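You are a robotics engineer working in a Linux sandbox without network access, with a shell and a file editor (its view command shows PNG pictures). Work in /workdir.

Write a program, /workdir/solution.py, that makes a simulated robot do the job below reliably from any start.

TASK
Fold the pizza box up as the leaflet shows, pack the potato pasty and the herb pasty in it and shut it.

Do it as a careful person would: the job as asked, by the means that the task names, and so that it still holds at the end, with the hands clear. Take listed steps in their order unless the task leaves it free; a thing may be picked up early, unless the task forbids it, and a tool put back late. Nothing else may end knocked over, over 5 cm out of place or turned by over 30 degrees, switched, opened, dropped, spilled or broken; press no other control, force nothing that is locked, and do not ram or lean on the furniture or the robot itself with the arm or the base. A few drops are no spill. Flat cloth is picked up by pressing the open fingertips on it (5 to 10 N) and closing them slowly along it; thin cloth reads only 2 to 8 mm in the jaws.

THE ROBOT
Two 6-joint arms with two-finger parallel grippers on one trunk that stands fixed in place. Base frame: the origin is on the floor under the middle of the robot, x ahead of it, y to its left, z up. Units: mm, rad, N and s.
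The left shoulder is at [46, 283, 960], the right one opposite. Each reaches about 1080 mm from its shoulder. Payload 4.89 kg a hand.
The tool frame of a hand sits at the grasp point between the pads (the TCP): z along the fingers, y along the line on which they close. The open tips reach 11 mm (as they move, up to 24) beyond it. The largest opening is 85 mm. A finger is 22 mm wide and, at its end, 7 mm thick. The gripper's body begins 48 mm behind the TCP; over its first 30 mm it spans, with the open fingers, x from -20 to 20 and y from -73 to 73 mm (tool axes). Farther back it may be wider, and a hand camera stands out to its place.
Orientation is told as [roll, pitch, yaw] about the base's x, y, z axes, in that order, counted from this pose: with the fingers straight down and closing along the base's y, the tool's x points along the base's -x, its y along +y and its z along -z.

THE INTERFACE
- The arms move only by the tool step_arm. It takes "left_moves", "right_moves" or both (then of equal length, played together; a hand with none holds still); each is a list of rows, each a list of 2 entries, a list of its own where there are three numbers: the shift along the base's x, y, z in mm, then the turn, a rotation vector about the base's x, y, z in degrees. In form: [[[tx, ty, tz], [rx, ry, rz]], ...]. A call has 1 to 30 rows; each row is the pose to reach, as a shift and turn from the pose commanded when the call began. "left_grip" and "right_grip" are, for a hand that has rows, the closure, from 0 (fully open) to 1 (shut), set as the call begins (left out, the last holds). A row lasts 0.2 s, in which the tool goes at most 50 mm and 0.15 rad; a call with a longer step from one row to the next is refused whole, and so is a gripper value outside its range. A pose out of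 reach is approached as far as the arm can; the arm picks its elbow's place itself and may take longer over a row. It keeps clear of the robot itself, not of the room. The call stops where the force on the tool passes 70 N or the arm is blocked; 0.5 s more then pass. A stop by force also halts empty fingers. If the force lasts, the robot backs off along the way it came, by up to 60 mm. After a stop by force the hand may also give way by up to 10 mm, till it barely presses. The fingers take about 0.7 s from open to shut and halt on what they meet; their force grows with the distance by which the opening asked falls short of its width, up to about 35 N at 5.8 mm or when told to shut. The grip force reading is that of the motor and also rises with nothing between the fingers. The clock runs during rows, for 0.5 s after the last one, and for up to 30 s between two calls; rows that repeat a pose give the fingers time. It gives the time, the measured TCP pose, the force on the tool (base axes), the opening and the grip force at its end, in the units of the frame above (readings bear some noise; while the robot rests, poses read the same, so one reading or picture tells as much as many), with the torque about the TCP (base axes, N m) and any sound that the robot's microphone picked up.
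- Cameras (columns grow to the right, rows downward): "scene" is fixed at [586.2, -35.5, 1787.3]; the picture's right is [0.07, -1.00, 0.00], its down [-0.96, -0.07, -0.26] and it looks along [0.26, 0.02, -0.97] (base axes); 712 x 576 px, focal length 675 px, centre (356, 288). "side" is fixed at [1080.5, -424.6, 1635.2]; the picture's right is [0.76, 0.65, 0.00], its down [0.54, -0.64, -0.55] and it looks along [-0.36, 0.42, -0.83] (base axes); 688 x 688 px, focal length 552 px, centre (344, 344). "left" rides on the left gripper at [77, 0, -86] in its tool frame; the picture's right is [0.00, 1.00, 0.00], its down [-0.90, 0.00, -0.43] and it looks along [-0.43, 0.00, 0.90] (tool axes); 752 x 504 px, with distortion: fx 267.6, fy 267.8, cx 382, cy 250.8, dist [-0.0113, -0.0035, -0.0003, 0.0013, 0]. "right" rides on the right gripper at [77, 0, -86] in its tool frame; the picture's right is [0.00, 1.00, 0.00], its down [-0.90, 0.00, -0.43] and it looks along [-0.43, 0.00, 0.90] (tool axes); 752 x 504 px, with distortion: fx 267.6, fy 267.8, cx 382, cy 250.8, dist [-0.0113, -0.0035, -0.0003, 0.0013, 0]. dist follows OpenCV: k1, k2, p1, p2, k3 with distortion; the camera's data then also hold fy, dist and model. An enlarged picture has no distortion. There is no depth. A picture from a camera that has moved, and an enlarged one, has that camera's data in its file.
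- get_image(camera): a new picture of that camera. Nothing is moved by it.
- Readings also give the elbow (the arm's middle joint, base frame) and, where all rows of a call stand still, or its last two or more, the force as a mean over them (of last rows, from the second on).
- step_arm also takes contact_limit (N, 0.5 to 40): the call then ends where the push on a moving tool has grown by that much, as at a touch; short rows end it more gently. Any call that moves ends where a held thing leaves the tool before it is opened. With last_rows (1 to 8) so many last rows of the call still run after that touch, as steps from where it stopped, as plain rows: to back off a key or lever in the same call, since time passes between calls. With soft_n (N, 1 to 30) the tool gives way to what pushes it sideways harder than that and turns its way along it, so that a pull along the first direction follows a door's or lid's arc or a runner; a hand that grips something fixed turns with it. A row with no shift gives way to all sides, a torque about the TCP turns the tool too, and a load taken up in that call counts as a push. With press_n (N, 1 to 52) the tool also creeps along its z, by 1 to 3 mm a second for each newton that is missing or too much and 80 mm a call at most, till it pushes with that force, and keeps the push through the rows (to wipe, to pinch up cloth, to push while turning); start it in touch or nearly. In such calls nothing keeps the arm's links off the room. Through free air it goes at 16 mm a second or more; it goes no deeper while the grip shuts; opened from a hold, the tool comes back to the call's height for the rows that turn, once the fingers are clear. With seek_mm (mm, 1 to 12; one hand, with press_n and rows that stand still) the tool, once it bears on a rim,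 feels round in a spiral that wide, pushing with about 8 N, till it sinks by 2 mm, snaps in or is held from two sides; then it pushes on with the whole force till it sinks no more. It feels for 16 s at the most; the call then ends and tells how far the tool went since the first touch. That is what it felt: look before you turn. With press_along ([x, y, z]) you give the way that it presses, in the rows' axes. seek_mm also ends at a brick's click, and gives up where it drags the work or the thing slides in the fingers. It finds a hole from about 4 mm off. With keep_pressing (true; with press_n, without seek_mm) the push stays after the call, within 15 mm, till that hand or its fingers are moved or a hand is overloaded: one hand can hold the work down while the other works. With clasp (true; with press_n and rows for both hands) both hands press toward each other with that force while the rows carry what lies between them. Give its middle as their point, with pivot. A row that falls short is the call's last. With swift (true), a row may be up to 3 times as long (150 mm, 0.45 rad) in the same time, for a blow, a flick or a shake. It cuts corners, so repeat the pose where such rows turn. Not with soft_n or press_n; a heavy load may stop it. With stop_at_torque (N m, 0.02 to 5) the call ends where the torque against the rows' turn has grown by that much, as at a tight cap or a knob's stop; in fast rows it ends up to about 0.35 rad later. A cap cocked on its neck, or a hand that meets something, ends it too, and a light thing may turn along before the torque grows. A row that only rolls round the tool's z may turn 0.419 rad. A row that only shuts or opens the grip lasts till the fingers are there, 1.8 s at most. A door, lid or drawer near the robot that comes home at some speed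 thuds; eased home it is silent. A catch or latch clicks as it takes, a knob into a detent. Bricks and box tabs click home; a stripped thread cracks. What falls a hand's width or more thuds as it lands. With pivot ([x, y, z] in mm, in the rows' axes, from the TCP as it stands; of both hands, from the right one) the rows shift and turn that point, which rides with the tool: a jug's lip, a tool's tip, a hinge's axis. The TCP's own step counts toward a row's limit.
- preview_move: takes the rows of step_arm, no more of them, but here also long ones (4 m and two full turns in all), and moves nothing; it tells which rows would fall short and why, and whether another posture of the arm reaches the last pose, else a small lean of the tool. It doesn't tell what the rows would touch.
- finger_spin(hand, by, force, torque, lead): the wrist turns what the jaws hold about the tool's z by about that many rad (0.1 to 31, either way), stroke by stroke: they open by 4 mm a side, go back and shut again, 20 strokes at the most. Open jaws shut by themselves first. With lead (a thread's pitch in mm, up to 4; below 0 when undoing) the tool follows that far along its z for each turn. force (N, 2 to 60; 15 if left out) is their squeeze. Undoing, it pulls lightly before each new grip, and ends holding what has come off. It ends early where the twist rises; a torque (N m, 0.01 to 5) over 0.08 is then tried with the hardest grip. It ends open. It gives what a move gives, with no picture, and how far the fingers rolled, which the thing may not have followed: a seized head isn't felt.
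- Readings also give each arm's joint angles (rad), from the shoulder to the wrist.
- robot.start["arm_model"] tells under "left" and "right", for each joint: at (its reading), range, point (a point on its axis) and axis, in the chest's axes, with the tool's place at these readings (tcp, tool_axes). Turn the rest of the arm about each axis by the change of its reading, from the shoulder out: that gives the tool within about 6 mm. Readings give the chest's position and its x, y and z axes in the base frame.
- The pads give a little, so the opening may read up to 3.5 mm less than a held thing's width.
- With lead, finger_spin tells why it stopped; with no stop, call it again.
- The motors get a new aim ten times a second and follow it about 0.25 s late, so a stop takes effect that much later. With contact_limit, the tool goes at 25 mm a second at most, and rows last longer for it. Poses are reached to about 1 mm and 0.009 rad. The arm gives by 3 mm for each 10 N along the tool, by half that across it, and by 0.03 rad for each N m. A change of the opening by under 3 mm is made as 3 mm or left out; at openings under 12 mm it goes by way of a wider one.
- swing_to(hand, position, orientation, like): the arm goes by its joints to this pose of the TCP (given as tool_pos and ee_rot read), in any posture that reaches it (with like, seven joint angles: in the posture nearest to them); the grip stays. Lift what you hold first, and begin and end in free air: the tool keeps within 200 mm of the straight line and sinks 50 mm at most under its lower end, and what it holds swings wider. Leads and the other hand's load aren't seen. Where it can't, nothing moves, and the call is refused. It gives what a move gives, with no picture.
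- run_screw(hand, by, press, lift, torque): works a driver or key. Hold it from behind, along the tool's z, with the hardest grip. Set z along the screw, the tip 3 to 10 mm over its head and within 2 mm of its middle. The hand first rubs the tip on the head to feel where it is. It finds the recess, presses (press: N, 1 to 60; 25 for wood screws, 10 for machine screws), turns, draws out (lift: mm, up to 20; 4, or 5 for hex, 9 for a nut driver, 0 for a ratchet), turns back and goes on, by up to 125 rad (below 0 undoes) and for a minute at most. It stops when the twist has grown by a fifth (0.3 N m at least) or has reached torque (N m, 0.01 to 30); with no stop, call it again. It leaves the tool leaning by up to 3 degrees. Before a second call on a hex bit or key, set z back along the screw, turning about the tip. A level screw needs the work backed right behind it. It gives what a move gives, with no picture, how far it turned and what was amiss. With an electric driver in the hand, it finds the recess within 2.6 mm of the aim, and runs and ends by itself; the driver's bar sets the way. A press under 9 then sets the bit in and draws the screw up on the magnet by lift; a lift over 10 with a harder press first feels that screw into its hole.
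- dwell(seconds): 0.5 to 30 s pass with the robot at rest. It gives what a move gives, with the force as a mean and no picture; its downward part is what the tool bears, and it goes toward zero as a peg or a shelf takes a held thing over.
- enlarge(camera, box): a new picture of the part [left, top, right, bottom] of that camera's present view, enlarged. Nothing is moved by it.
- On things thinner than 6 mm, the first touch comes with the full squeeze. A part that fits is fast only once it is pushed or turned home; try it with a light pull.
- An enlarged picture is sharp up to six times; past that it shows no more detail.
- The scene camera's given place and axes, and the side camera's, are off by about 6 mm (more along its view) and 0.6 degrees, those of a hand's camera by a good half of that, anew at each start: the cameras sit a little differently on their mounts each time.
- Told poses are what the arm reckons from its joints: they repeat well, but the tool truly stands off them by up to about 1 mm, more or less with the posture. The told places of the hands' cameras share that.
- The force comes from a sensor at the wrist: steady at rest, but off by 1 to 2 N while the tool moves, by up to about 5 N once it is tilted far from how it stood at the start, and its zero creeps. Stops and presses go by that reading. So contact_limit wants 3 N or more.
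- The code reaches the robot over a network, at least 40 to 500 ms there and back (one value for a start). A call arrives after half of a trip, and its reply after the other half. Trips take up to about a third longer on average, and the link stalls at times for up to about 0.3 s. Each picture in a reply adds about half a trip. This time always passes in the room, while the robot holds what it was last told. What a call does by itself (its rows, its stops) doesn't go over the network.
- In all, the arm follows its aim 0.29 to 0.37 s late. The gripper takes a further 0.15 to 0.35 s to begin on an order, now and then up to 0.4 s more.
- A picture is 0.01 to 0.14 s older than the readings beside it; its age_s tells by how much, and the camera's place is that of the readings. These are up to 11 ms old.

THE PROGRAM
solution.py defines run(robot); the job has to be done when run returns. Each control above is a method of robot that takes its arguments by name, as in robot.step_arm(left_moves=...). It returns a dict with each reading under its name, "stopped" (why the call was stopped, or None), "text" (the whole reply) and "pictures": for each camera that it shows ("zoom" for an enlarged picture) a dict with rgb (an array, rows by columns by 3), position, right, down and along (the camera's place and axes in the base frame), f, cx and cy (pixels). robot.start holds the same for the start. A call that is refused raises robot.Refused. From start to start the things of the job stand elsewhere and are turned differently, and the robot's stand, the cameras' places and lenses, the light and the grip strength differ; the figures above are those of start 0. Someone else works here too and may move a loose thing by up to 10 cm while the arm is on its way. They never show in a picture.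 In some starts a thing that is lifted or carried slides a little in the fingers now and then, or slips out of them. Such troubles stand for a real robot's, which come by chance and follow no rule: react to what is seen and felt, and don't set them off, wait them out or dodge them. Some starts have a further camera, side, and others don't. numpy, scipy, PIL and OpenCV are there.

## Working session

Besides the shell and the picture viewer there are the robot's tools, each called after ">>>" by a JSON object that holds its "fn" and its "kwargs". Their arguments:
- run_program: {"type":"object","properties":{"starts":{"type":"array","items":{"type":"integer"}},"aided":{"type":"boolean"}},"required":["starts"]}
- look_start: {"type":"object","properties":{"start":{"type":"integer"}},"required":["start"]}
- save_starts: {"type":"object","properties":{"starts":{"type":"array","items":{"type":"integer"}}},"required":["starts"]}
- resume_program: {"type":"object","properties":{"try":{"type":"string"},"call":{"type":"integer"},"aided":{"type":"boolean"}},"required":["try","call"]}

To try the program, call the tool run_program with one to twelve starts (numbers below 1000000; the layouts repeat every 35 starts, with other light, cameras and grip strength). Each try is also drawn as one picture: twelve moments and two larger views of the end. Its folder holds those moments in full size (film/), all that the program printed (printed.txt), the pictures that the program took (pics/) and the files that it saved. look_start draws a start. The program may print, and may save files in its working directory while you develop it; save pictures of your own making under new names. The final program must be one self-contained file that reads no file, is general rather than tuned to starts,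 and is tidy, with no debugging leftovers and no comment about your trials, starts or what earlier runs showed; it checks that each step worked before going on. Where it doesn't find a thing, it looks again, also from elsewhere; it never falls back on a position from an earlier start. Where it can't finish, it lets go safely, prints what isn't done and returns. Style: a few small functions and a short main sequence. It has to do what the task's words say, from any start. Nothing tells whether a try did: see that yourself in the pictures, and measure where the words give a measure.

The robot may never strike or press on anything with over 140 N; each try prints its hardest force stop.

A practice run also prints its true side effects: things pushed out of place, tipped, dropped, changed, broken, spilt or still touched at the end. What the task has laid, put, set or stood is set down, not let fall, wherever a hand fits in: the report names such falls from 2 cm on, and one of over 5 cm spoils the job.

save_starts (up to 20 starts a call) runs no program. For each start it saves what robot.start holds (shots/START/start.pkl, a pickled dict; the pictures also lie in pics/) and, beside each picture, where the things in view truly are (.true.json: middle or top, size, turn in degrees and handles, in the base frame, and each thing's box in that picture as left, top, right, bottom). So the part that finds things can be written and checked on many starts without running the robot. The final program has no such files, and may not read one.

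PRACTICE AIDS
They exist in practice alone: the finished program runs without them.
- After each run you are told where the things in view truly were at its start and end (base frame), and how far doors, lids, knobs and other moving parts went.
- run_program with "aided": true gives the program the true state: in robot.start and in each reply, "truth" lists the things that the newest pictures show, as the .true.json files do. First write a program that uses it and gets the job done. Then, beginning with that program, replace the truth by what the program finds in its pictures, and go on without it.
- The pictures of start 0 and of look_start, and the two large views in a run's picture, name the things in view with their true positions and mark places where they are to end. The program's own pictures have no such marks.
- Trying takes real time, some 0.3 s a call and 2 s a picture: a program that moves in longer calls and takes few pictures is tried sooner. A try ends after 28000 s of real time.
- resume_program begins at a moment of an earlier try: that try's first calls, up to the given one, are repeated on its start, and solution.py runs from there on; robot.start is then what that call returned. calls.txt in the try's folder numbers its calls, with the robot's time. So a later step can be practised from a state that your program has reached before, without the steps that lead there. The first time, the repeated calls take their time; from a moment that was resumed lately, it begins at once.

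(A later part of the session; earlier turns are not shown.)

View /tmp/m.png

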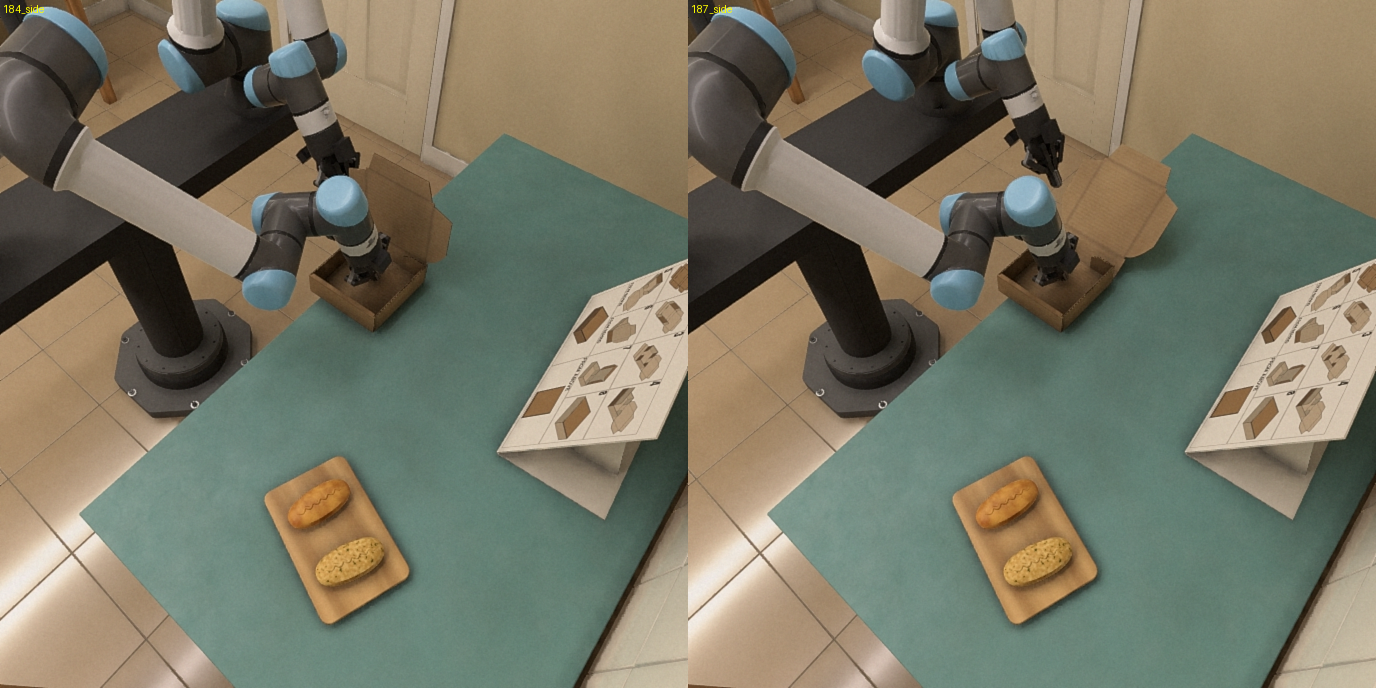

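```bash
cd /workdir; cat mk.sh; cat dev/core.py
```

```text
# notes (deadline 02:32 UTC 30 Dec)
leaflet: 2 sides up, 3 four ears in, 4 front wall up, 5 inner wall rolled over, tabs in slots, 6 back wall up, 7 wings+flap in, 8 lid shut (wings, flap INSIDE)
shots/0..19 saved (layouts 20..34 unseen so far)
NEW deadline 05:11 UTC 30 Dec
box frame: origin base centre, v toward lid (yaw0: +y), u = +x at yaw0. table z=740, card 3mm. hinges: sides u=+-81.4 (49 tall), ears v=+-83.1 (55 long), back wall v=86.6, lid v=135.7, flap v=298.5 (40), wings u=+-77 (38), front v=-86.7, top -135.7, inner -142.3 (len ~48)
pasties 109x52x22 on board (top z 752), 100 apart. box x 730..850,y -40..262,yaw -29..50. arms UR5e, axis1 at (60,+-420), tool-down reach ~920
#!/bin/sh
cd /workdir; cat dev/core.py dev/see.py dev/place.py dev/fold.py dev/lid.py dev/pack.py dev/dbg.py dev/$1.py > solution.py
import cv2
import numpy as np
from scipy import ndimage, optimize
from scipy.spatial.transform import Rotation

# Gripper, in the tool frame (mm).
DOWN = np.diag([-1.0, 1.0, -1.0])
PAD_HALF_WIDTH, PAD_THICK, TIP_SHUT, FULL_OPEN = 11.0, 7.5, 24.2, 85.0
U, V, UP = np.eye(3)


class Trouble(Exception):
    """A step did not work."""


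def cos_sin(degrees):
    return np.cos(np.radians(degrees)), np.sin(np.radians(degrees))


def turn(x=0.0, y=0.0, z=0.0):
    """Rotation matrix of a rotation vector in degrees."""
    return Rotation.from_rotvec([x, y, z], degrees=True).as_matrix()


def turn_between(a, b):
    return Rotation.from_matrix(b @ a.T).as_rotvec(degrees=True)


def attitude(lean_u=0.0, lean_v=0.0, spin=0.0):
    """Fingers down, spun about the vertical, then the wrist leant toward +u and +v."""
    return turn(-lean_v, lean_u) @ turn(z=spin) @ DOWN


def tip_depth(opening):
    """How far the fingertips reach beyond the TCP; the fingers swing on parallel links."""
    return TIP_SHUT - 57.0 + np.sqrt(57.2 ** 2 - (opening / 2 - 5.5) ** 2)


def tip_at(point, rot, toward=(0, 0, 0), opening=0.0):
    """TCP pose that puts the tips' middle, or their outermost edge `toward` a side, at point."""
    side = np.sign(np.round(rot.T @ np.asarray(toward, float), 2))
    offset = [side[0] * PAD_HALF_WIDTH, side[1] * (opening / 2 + PAD_THICK), tip_depth(opening)]
    return np.asarray(point, float) - rot @ offset, rot


def shifted(pose, by):
    return pose[0] + by, pose[1]


def blend(a, b, share):
    return a[0] + share * (b[0] - a[0]), turn(*share * turn_between(a[1], b[1])) @ a[1]


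class Frame:
    """A level frame on the table: origin in the base frame, yaw in degrees."""

    def __init__(self, origin=(0, 0, 0), yaw=0.0):
        self.origin, self.yaw, self.axes = np.array(origin, float), yaw, turn(z=yaw)

    def point(self, local):
        return self.origin + np.asarray(local, float) @ self.axes.T

    def local(self, point):
        return (np.asarray(point, float) - self.origin) @ self.axes

    def to_base(self, pose):
        return self.point(pose[0]), self.axes @ pose[1]

    def from_base(self, pose):
        return self.local(pose[0]), self.axes.T @ pose[1]


class Cell:
    """The robot, its latest readings and the frame in which the hands are told their poses."""

    def __init__(self, robot):
        self.robot, self.reading, self.frame = robot, robot.start, Frame()
        self.left, self.right = Hand(self, "left"), Hand(self, "right")
        self.edge = None

    def wait(self, seconds):
        self.reading = self.robot.dwell(seconds=seconds)

    def picture(self, camera):
        return balanced(self.robot.get_image(camera=camera)["pictures"][camera])

    def move(self, paths, step=48.0, degrees=8.4, opening=None, **options):
        """Take each hand through its poses, all in step; returns why they were stopped, or None."""
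        rows = {hand: [hand.aim] for hand in paths}
        for poses in zip(*paths.values()):
            legs = {hand: (rows[hand][-1], self.frame.to_base(pose)) for hand, pose in zip(paths, poses)}
            count = int(np.ceil(max(max(np.linalg.norm(b[0] - a[0]) / step, 1e-3,
                                        np.linalg.norm(turn_between(a[1], b[1])) / degrees)
                                    for a, b in legs.values())))
            for hand, leg in legs.items():
                rows[hand] += [blend(*leg, (k + 1) / count) for k in range(count)]
        for first in range(1, max(map(len, rows.values())), 30):
            for hand in paths:
                part, start = rows[hand][first:first + 30], hand.aim
                options[hand.name + "_moves"] = [[(p - start[0]).tolist(), turn_between(start[1], r).tolist()]
                                                 for p, r in part]
                if opening is not None:
                    options[hand.name + "_grip"] = float(np.clip(1 - opening / FULL_OPEN, 0, 1))
                hand.aim = part[-1]
            self.reading = self.robot.step_arm(**options)
            if self.reading["stopped"]:
                for hand in paths:
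                    hand.sync()
                if "contact_limit" not in options and "left the tool" not in self.reading["stopped"]:
                    raise Trouble(f"a move was cut short: {self.reading['stopped']}")
                return self.reading["stopped"]
            if not {"swift", "press_n"} & set(options) and any(hand.lag() > 25 for hand in paths):
                print([k for k in self.reading if k not in self.robot.start], self.reading['text'][-400:])
                raise Trouble("a hand could not get to its place")
        return None

    def travel(self, paths, opening=None):
        """A quick move through free air; the hands have to arrive."""
        self.move(paths, step=70.0, degrees=16.0, opening=opening, swift=True)
        for again in (True, False):
            if any(hand.lag() > 3 for hand in paths):
                self.wait(0.5)
            astray = [hand for hand in paths if hand.lag() > 3]
            for hand in astray:
                dbg('astray', hand, {k: v for k, v in self.reading.items() if k not in self.robot.start}, pic=False)
                hand.sync()
                if not again:
                    raise Trouble(f"the {hand.name} hand could not get to its place")
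                hand.move(paths[hand][-1])


class Hand:
    def __init__(self, cell, name):
        self.cell, self.name = cell, name
        self.mount_error = np.zeros(6)
        self.sync()

    def read(self, key):
        return np.array(self.cell.reading[f"{self.name}_{key}"], float)

    def measured(self):
        return self.read("tool_pos"), Rotation.from_euler("xyz", self.read("ee_rot")).as_matrix() @ DOWN

    def sync(self):
        """Take the measured pose for the commanded one; right only in free air."""
        self.aim = self.measured()

    def lag(self):
        return np.linalg.norm(self.measured()[0] - self.aim[0])

    @property
    def pose(self):
        return self.cell.frame.from_base(self.measured())

    @property
    def target(self):
        return self.cell.frame.from_base(self.aim)

    @property
    def force(self):
        return self.read("wrist_force") @ self.cell.frame.axes

    def picture(self):
        return remounted(self.cell.picture(self.name), self.mount_error)

    def move(self, *poses, **options):
        return self.cell.move({self: poses}, **options)

    def travel(self, *poses, opening=None):
        self.cell.travel({self: poses}, opening)

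    def shift(self, by, **options):
        return self.move(shifted(self.target, by), **options)

    def feel(self, by, what, limit=3.0, step=2.0):
        """Creep along `by` until the fingers touch something."""
        start = self.aim
        if not self.shift(by, contact_limit=limit, step=step):
            raise Trouble(f"the {self.name} hand did not find {what}")
        way = self.cell.frame.axes @ by / np.linalg.norm(by)
        self.aim = shifted(start, way * ((self.aim[0] - start[0]) @ way))

    def pin(self, rot, u, v, newtons=40.0):
        """Press the shut fingers on the box's floor and keep them pressing."""
        self.travel(tip_at((u, v, 110), rot), opening=0)
        self.move(tip_at((u, v, 11), rot, -UP))
        self.feel(-16 * UP, "the box's floor", limit=4, step=3)
        self.move(*[shifted(self.target, [-2, 0, 0])] * 6, press_n=newtons, press_along=[0, 0, -1],
                  keep_pressing=True)

    def rise(self, by=110.0):
        """Come straight up from where the hand stands."""
        self.sync()
        self.shift(by * UP)
        self.sync()
```

```bash
cd /workdir; cat dev/fold.py; cat dev/lid.py; cat dev/dbg.py; cat dev/t6.py
```

```text
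CREASE_TIME = 4.0
STRIP, FRONT, CLAMP_U = 6.6, 104.2, -12.0


def on_panel(hinge, outward, angle, radius):
    """Point on the outer face of a panel that is raised by `angle` from lying flat along `outward`."""
    c, s = cos_sin(angle)
    return hinge + radius * (c * outward + s * UP) + CARD / 2 * (s * outward - c * UP)


def prise_up(hand, hinge, outward, length, angle, squeeze, rot):
    """Press the fingertips against a flat panel's edge, carry it up by friction and let it go."""
    def at(point):
        return tip_at(point, rot, -outward)

    start = on_panel(hinge, outward, 0, length + 6)
    for attempt in range(2):
        hand.travel(at(start + 70 * UP), opening=0)
        hand.move(at(start + 5 * UP))
        free = hand.force
        hand.feel(-12 * UP, "the table", step=1.5)
        hand.feel(-14 * outward, "the card's edge", limit=4, step=1.5)
        error = hand.target[0] - at(on_panel(hinge, outward, 0, length))[0]
        hand.shift(-squeeze * outward - UP, step=1.5)
        dbg('squeezed', hand, error, pic=False)
        angles = np.linspace(0, 1, 15)[1:] ** 1.5 * angle
        hand.move(*[at(on_panel(hinge, outward, a, length - squeeze) + error) for a in angles])
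        carried = np.linalg.norm(hand.force - free) > 2.0
        dbg('prised', hand, carried)
        hand.shift(length * (1 - np.cos(np.radians(angle))) * outward + 14 * outward)
        if carried:
            return
    raise Trouble("a panel would not come up from the table")


def fold_side(hand, side):
    """Fold a side wall well past upright, so that it springs back to nearly upright."""
    hinge, outward = np.array([side * SIDE_U, 0, CARD / 2]), side * U
    rot, below = attitude(), 10.0
    if side > 0:
        prise_up(hand, hinge, outward, WALL, 35, 5.0, rot)
        first = 13
    else:
        first = 0
        hand.travel(tip_at(on_panel(hinge, outward, 0, WALL + 10) + 90 * UP, rot, -outward), opening=0)
    path = [on_panel(hinge, outward, first, WALL + 8) - below * UP]
    path += [on_panel(hinge, outward, a, WALL - np.interp(a, [40, 80], [5, 0])) - below * UP
             for a in np.linspace(first, 90, 12)]
    poses = [tip_at(p, rot, -outward) for p in path]
    hand.move(poses[0])
    hand.move(*poses[1:], step=8)
    over = [tip_at(on_panel(hinge, outward, a, WALL - below) + [0, (a - 90) * 0.6, 0],
                   attitude(0, (a - 90) * 0.3), -outward)
            for a in np.linspace(98, 140, 6)]
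    hand.move(*over)
    hand.cell.wait(CREASE_TIME)
    hand.move(*over[::-2], shifted(over[0], 12 * outward + 30 * UP), shifted(over[0], 12 * outward + 70 * UP))
    dbg('side done', hand)


def fold_ear(hand, side, end, rot):
    """Sweep an ear round its upright hinge until it nearly lies along the side wall."""
    def at(angle, radius, height=18.0):
        c, s = cos_sin(angle)
        along, behind = np.array([-side * s, end * c, 0]), np.array([side * c, end * s, 0])
        reach = np.abs(behind @ rot[:, :2]) @ [PAD_HALF_WIDTH, PAD_THICK] + CARD / 2
        return tip_at(np.array([side * SIDE_U, end * EAR_V, height]) + radius * along + reach * behind, rot)

    hand.travel(at(-24, 40, 85), opening=0)
    sweep = [at(a, 38) for a in np.linspace(-10, 165, 13)]
    hand.move(at(-24, 40), *sweep, step=20)
    hand.cell.wait(CREASE_TIME)
    dbg('ear held', hand)
    hand.move(*sweep[:5:-2], at(80, 38, 85), step=30)
    dbg('ear done', hand)


def hold_by_ears(hand):
    """Press both back ears onto the floor: that stands the side walls upright and pins the box."""
    rot, spot = attitude(spin=-90), np.array([0, EAR_V - 1, 0])
    hand.travel(tip_at(spot + 110 * UP, rot, opening=85), opening=85)
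    hand.move(tip_at(spot + 54 * UP, rot, opening=85), step=15)
    dbg('on ears', hand)
    hand.move(*[tip_at(spot + 42 * UP, rot, opening=58)] * 3, opening=58)
    dbg('ears down', hand)
    hand.move(*[hand.target] * 6, press_n=14, press_along=[0, 0, -1], keep_pressing=True)
    dbg('ears pressed', hand)


def lift_from_below(hand, end, edge_u, radius, angle, rot):
    """Raise the front (end -1) or the lid (end 1) with a slanting finger under its overhanging edge."""
    hinge, outward = np.array([edge_u, end * END_V, CARD / 2]), end * V

    def at(angle):
        contact = on_panel(hinge, outward, angle, radius) + cos_sin(angle)[1] * PAD_THICK * outward
        return tip_at(contact + np.interp(angle, [5, 25], [17, 27]) * rot[:, 2], rot, U)

    below = shifted(at(0), -4 * UP)
    hand.travel(shifted(below, [-20, 0, 80]), opening=0)
    hand.move(shifted(below, -22 * U))
    hand.move(below, step=12)
    hand.move(*map(at, np.linspace(0, angle, 16)))


def raise_front(hand):
    lift_from_below(hand, -1, -77, 85, 88, attitude(-55))
    dbg('front lifted', hand)
    hand.shift([0, -75, -10], step=20)
    hand.shift([-30, -10, 60])
    dbg('front let go', hand)


def on_inner_wall(angle, radius, front=90.0):
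    """Point and normal on the inner wall, rolled by `angle` over the top of the raised front wall."""
    def along(degrees):
        return turn(-degrees) @ -V

    crease = np.array([0, -END_V, CARD / 2]) + WALL * along(front) + STRIP * along(front + min(0.75 * angle, 95))
    normal = along(front + angle - 90)
    return crease + radius * along(front + angle) + CARD / 2 * normal, normal


def push_inner_wall(hand):
    """Stand the front wall up and push the inner wall over the ears with the shut fingers."""
    rot, hinge = attitude(0, -8), np.array([0, -END_V, CARD / 2])

    def over(angle):
        point, normal = on_inner_wall(angle, np.interp(angle, [0, 80, 84, 150], [37, 35, 20, 21]) + 5 * (angle > 82))
        return tip_at(point, rot, -normal)

    up = [tip_at(on_panel(hinge, -V, a, FRONT) - np.interp(a, [40, 90], [7, 11]) * UP, rot, V)
          for a in np.linspace(25, 90, 9)]
    hand.travel(shifted(up[0], 80 * UP), opening=0)
    hand.move(up[0])
    hand.move(*up[1:], step=15)
    dbg('front up', hand)
    hand.move(*map(over, (10, 20, 26, 30, 33, 36, 39, 42)))
    dbg('push', hand)
    hand.move(*map(over, range(45, 81, 4)))
    dbg('push', hand)
    hand.move(*map(over, range(86, 151, 8)), step=8)
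    dbg('push', hand)
    hand.cell.wait(CREASE_TIME)
    hand.move(*map(over, (120, 90, 60)), shifted(over(60), [0, -30, 50]), step=15)
    dbg('pushed', hand)


def clamp_front(hand):
    """Squeeze front and inner wall together between the jaws."""
    def lead(point, lean, gap):
        rot = turn(lean) @ attitude(-15)
        return point + CLAMP_U * U - rot @ [0, gap / 2, tip_depth(gap) + 2], rot

    path = [lead(on_inner_wall(angle, 30, front)[0], lean, 48)
            for front, angle, lean in ((46, 66, 56), (54, 78, 54), (66, 84, 50), (78, 90, 44), (90, 98, 38))]
    hand.travel(shifted(path[0], [0, -35, 45]), opening=48)
    hand.move(path[0], step=20)
    hand.move(*path[1:], step=8)
    dbg('lead', hand, hand.cell.left.force)
    for angle, lean in ((115, 31), (132, 24), (148, 16), (160, 8), (170, 2)):
        point = on_inner_wall(angle, 30)[0]
        gap = (point[1] + END_V + CARD / 2) / cos_sin(lean)[0]
        hand.move(lead(point, lean, gap), step=15, opening=gap)
    hand.move(*[tip_at((CLAMP_U, 3.3 - END_V, 19), attitude(-15))] * 3, opening=0)
    dbg('shut', hand, hand.read('grasp_force'))


def seat_tabs(left, right):
    """Press the top of the clamped wall down until the tabs click into the slots."""
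    rot, spot = attitude(16, 20, -90), np.array([56, 3 - END_V, WALL + 6])
    left.rise(40)
    left.travel(tip_at(spot + [0, 40, 60], rot), opening=0)
    left.move(tip_at(spot + 8 * UP, rot))
    press_tabs(left, right)


def press_tabs(left, right):
    left.feel(-14 * UP, "the front wall's top", limit=4, step=3)
    left.move(*[left.target] * 6, press_n=50, press_along=[0, 0, -1], keep_pressing=True)
    right.move(*[right.target] * 4, opening=16)
    dbg('eased', right, left.force)
    right.move(*[right.target] * 2, opening=50)
    right.sync()
    right.shift([-25, 0, 90])
    left.rise(60)
    dbg('front done', right)


def fold_walls(cell):
    left, right = cell.left, cell.right
    left.travel(tip_at((-100, 150, 150), attitude()))
    right.pin(attitude(0, -30, 90), 0, -15)
    fold_side(left, -1)
    left.travel(tip_at((0, 90, 120), attitude()))
    fold_side(left, 1)
    for side in (1, -1):
        fold_ear(left, side, 1, attitude())
    left.travel(tip_at((0, 180, 150), attitude(0, 28)))
    right.rise()
    right.travel(tip_at((0, -200, 150), attitude(-5, -15)))
    left.pin(attitude(0, 30, 0), 0, 22)
    for side in (1, -1):
        fold_ear(right, side, -1, attitude(-5, -15))


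LID_REST = 50.0


def raised(pose, back, lid=0.0):
    """Where a pose on the flat lid gets to when the back wall's and the lid's creases are folded."""
    for v, angle in ((END_V + WALL, lid), (END_V, back)):
        hinge = np.array([0, v, CARD / 2])
        pose = hinge + turn(angle) @ (pose[0] - hinge), turn(angle) @ pose[1]
    return pose


def raise_back(hand):
    lift_from_below(hand, 1, -116, 112, 92, attitude(-30))
    hand.cell.wait(CREASE_TIME)
    dbg('back lifted', hand, cam='side')
    hand.shift([0, 95, -25], step=20)
    hand.shift([-30, 0, 0])
    dbg('back let go', hand, cam='side')


def pinch_fold(hand, hinge, outward, radius, rot, angle, low=LID_REST):
    """Take a wing or the flap between the pads and turn it in about its crease."""
    def at(angle, back, away=0.0):
        fold = turn(*angle * np.cross(outward, UP))
        return raised(tip_at(hinge + fold @ (radius * outward - away * rot[:, 2]), fold @ rot), back)

    hand.travel(at(0, LID_REST, 45), opening=70)
    hand.move(at(0, LID_REST), step=20)
    hand.move(*[at(0, LID_REST)] * 3, opening=0)
    dbg('pinched', hand)
    path = [at(a, np.interp(a, [angle / 2, angle], [LID_REST, low])) for a in np.linspace(0, angle, 15)]
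    hand.move(*path[1:])
    dbg('turned', hand)
    hand.move(*path[-2:6:-1])
    hand.move(*[path[7]] * 2, opening=50)
    hand.move(at(angle / 2, LID_REST, 50))
    dbg('let go', hand)


def iron_wing(hand, side):
    """Lay the lid back on the table and fold a wing nearly flat, so that it springs back to square."""
    hinge, outward, rot = np.array([side * WING_U, 215, CARD / 2]), side * U, attitude(-30 * side)

    def at(angle):
        if angle <= 120:
            return tip_at(on_panel(hinge, outward, angle, WING) + 16 * rot[:, 2], rot, -outward)
        return tip_at(on_panel(hinge, outward, angle, WING - 16 + (angle - 120) / 8), rot, -outward)

    descent = [(raised(at(45), back)[0], rot) for back in np.linspace(64, 0, 9)]
    sweep = [at(a) for a in np.linspace(55, 160, 12)]
    hand.travel(shifted(descent[0], 60 * UP), opening=0)
    hand.move(*descent)
    dbg('lid down', hand)
    hand.move(*sweep)
    hand.cell.wait(CREASE_TIME)
    dbg('ironed', hand)
    hand.move(*sweep[::-2], *descent[::-1], shifted(descent[0], 60 * UP))
    dbg('wing done', hand)


def fold_lid(cell):
    left, right = cell.left, cell.right
    left.travel(tip_at((-100, 200, 170), attitude()))
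    right.pin(attitude(0, -20), 0, 20, 48)
    raise_back(left)
    for side in (-1, 1):
        left.travel(*[tip_at((u, 290, 250), attitude(0, 40)) for u in (-140, side * 100)])
        pinch_fold(left, np.array([side * WING_U, 258, CARD / 2]), side * U, 26,
                   turn(z=-10 * side) @ attitude(0, 90), 102)
    pinch_fold(left, np.array([0, END_V + WALL + LID, CARD / 2]), V, 14, attitude(0, 90), 110, low=20)
    for side in (1, -1):
        iron_wing(left, side)
    left.travel(tip_at((-60, 200, 270), attitude(0, 20)), tip_at((0, 330, 260), attitude(0, 20, -90)))
    right.rise()


def shut_lid(cell):
    """Swing the lid down; a finger on the front wall holds the box and guides the flap in."""
    left, right = cell.left, cell.right
    horn = tip_at((0, -76.5, 57.5), attitude(0, -25, 90), V)
    right.travel(shifted(horn, 70 * UP), opening=0)
    right.move(shifted(horn, 8 * UP))
    right.feel(-16 * UP, "the front wall's top", limit=4, step=3)
    dbg('horn', right, right.pose[0] - horn[0])
    right.move(*[shifted(right.target, [-2, 0, 0])] * 6, press_n=40, press_along=[0, 0, -1], keep_pressing=True)

    def at(back, lid=0.0):
        rot = attitude(0, np.interp(back + lid, [90, 150], [20, 38]), -90)
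        end = np.array([0, END_V + WALL + LID, 0])
        if back + lid <= 70:
            return tip_at(raised((end, rot), back, lid)[0] + 18 * rot[:, 2], rot, -V)
        return tip_at(raised((end - np.interp(lid, [0, 60], [18, 32]) * V, rot), back, lid)[0], rot, -V if back + lid < 160 else -UP)

    rising = [at(back) for back in np.linspace(15, 90, 11)]
    left.travel(shifted(rising[0], [0, 25, 0]), opening=0)
    left.move(*rising)
    dbg('upright', left, right.force, cam='side')
    for angles in ((8, 16, 24, 32), (38, 44, 50, 56), (62, 68, 72), (75, 78, 81, 83)):
        left.move(*[at(90, lid) for lid in angles], step=12)
        dbg(f'lid {angles[-1]}', left, right.force, cam='side')
    right.sync()
    right.move(shifted(right.target, [0, -6, 5]), shifted(right.target, [0, -40, 30]), step=10)
    dbg('horn out', left, cam='side')
    left.move(at(90, 86), at(90, 89), step=4)
    dbg('down', left, cam='side')
    left.move(*[left.target] * 8, press_n=15, press_along=[0, 0, -1])
    dbg('pressed', left, cam='side')
    left.rise()
    dbg('released', left, cam='side')
    cell.wait(5)
    dbg('later', left, cam='side')

np.set_printoptions(precision=1,suppress=True,linewidth=200)
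TRUTH={}; PREC=0
def note(r):
    for t in r.get('truth',[]) or []: TRUTH[t['name']]=t
    return {t['name'] for t in r.get('truth',[]) or []}
SH={'left side':'Ls','right side':'Rs','left front ear':'Lfe','right front ear':'Rfe','left back ear':'Lbe','right back ear':'Rbe','front wall':'F','wall top':'T','inner wall':'I','back wall':'B','lid':'lid','left lid wing':'Lw','right lid wing':'Rw','lid flap':'flap'}
def dbg(tag,hand,*more,cam=None,pic=True):
    c=hand.cell
    seen=note(c.robot.get_image(camera=cam or hand.name)) if pic else set()
    b=TRUTH.get('pizza box'); s=''
    if b and 'pizza box' in seen:
        s=f"box {((np.array(b['centre'])-c.frame.origin)@c.frame.axes).round().astype(int)} {b['yaw']:.0f}"+(f" tilt{b['tilt']}" if b['tilt'] else '')
    s+=' '+' '.join(f"{v}={TRUTH['pizza box '+k]['now']:.{PREC}f}" for k,v in SH.items() if 'pizza box '+k in seen and abs(TRUTH['pizza box '+k]['now'])>.9)
    snd=[l for l in c.reading['text'].split('\n') if 'sound' in l or 'heard' in l]
    print(f"{c.reading['t']:.0f}s {tag}: e={hand.pose[0]-hand.target[0]} F={hand.force} w={hand.read('gripper_width')} {s}",*more)
def true_frame(cell):
    note(cell.robot.get_image(camera='scene'))
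    b=TRUTH['pizza box']; a=[TRUTH[k]['axis'] for k in ('pizza box back wall','pizza box lid') if k in TRUTH][0]
    return Frame([b['centre'][0],b['centre'][1],740],(np.degrees(np.arctan2(a[1],a[0]))+b['yaw'])/2)
def dbg_blank(cell,blank,error,length,edge):
    b=TRUTH.get('pizza box')
    print(f"{cell.reading['t']:.0f}s blank",blank.origin,f"{blank.yaw:.1f}",'mount',error,'len',length,'edge',edge and round(edge,1),'true',b and (b['centre'],b['yaw']))

def watch(robot):
    """record truth from every picture"""
    class W:
        def __getattr__(s,k): return getattr(robot,k)
        def step_arm(s,**k):
            r=robot.step_arm(**k)
            x=[f"{k}={v}" for k,v in r.items() if not k.startswith(('left','right','chest')) and k not in('stopped','text','t','truth','pictures')]
            h=r['text'].split('\n')[0]
            if x or any(w in r['text'] for w in('click','thud','sound','hear')): print(f"  {r['t']:.0f}s EXTRA",x,[l for l in r['text'].split('\n') if any(w in l for w in('click','thud','sound','hear'))])
            return r
        def get_image(s,**k):
            r=robot.get_image(**k); note(r); return r
    note(robot.start)
    return W()

def run(robot):
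    try: main(robot)
    except Exception as e:
        import traceback
        print('EXC',repr(e)[:300],[f"{f.name}:{f.lineno}" for f in traceback.extract_tb(e.__traceback__)][1:])

def zoom(cell,cam,point,half=45):
    p=cell.robot.get_image(camera=cam)['pictures'][cam]; c,r=project(p,cell.frame.point(point))
    h,w=p['rgb'].shape[:2]; c=int(np.clip(c,half*1.5,w-half*1.5)); r=int(np.clip(r,half,h-half))
    cell.robot.enlarge(camera=cam,box=[c-int(half*1.5),r-half,c+int(half*1.5),r+half])
def go(cell):
    fold_lid(cell)
    shut_lid(cell)
def mock_run(robot):
    cell=Cell(robot); cell.frame=true_frame(cell); go(cell)
def main(robot):
    cell=Cell(watch(robot)); cell.frame=Frame([634.2,169.7,740],0.87); cell.edge=579.6
    press_tabs(cell.left,cell.right)
    go(cell)
```

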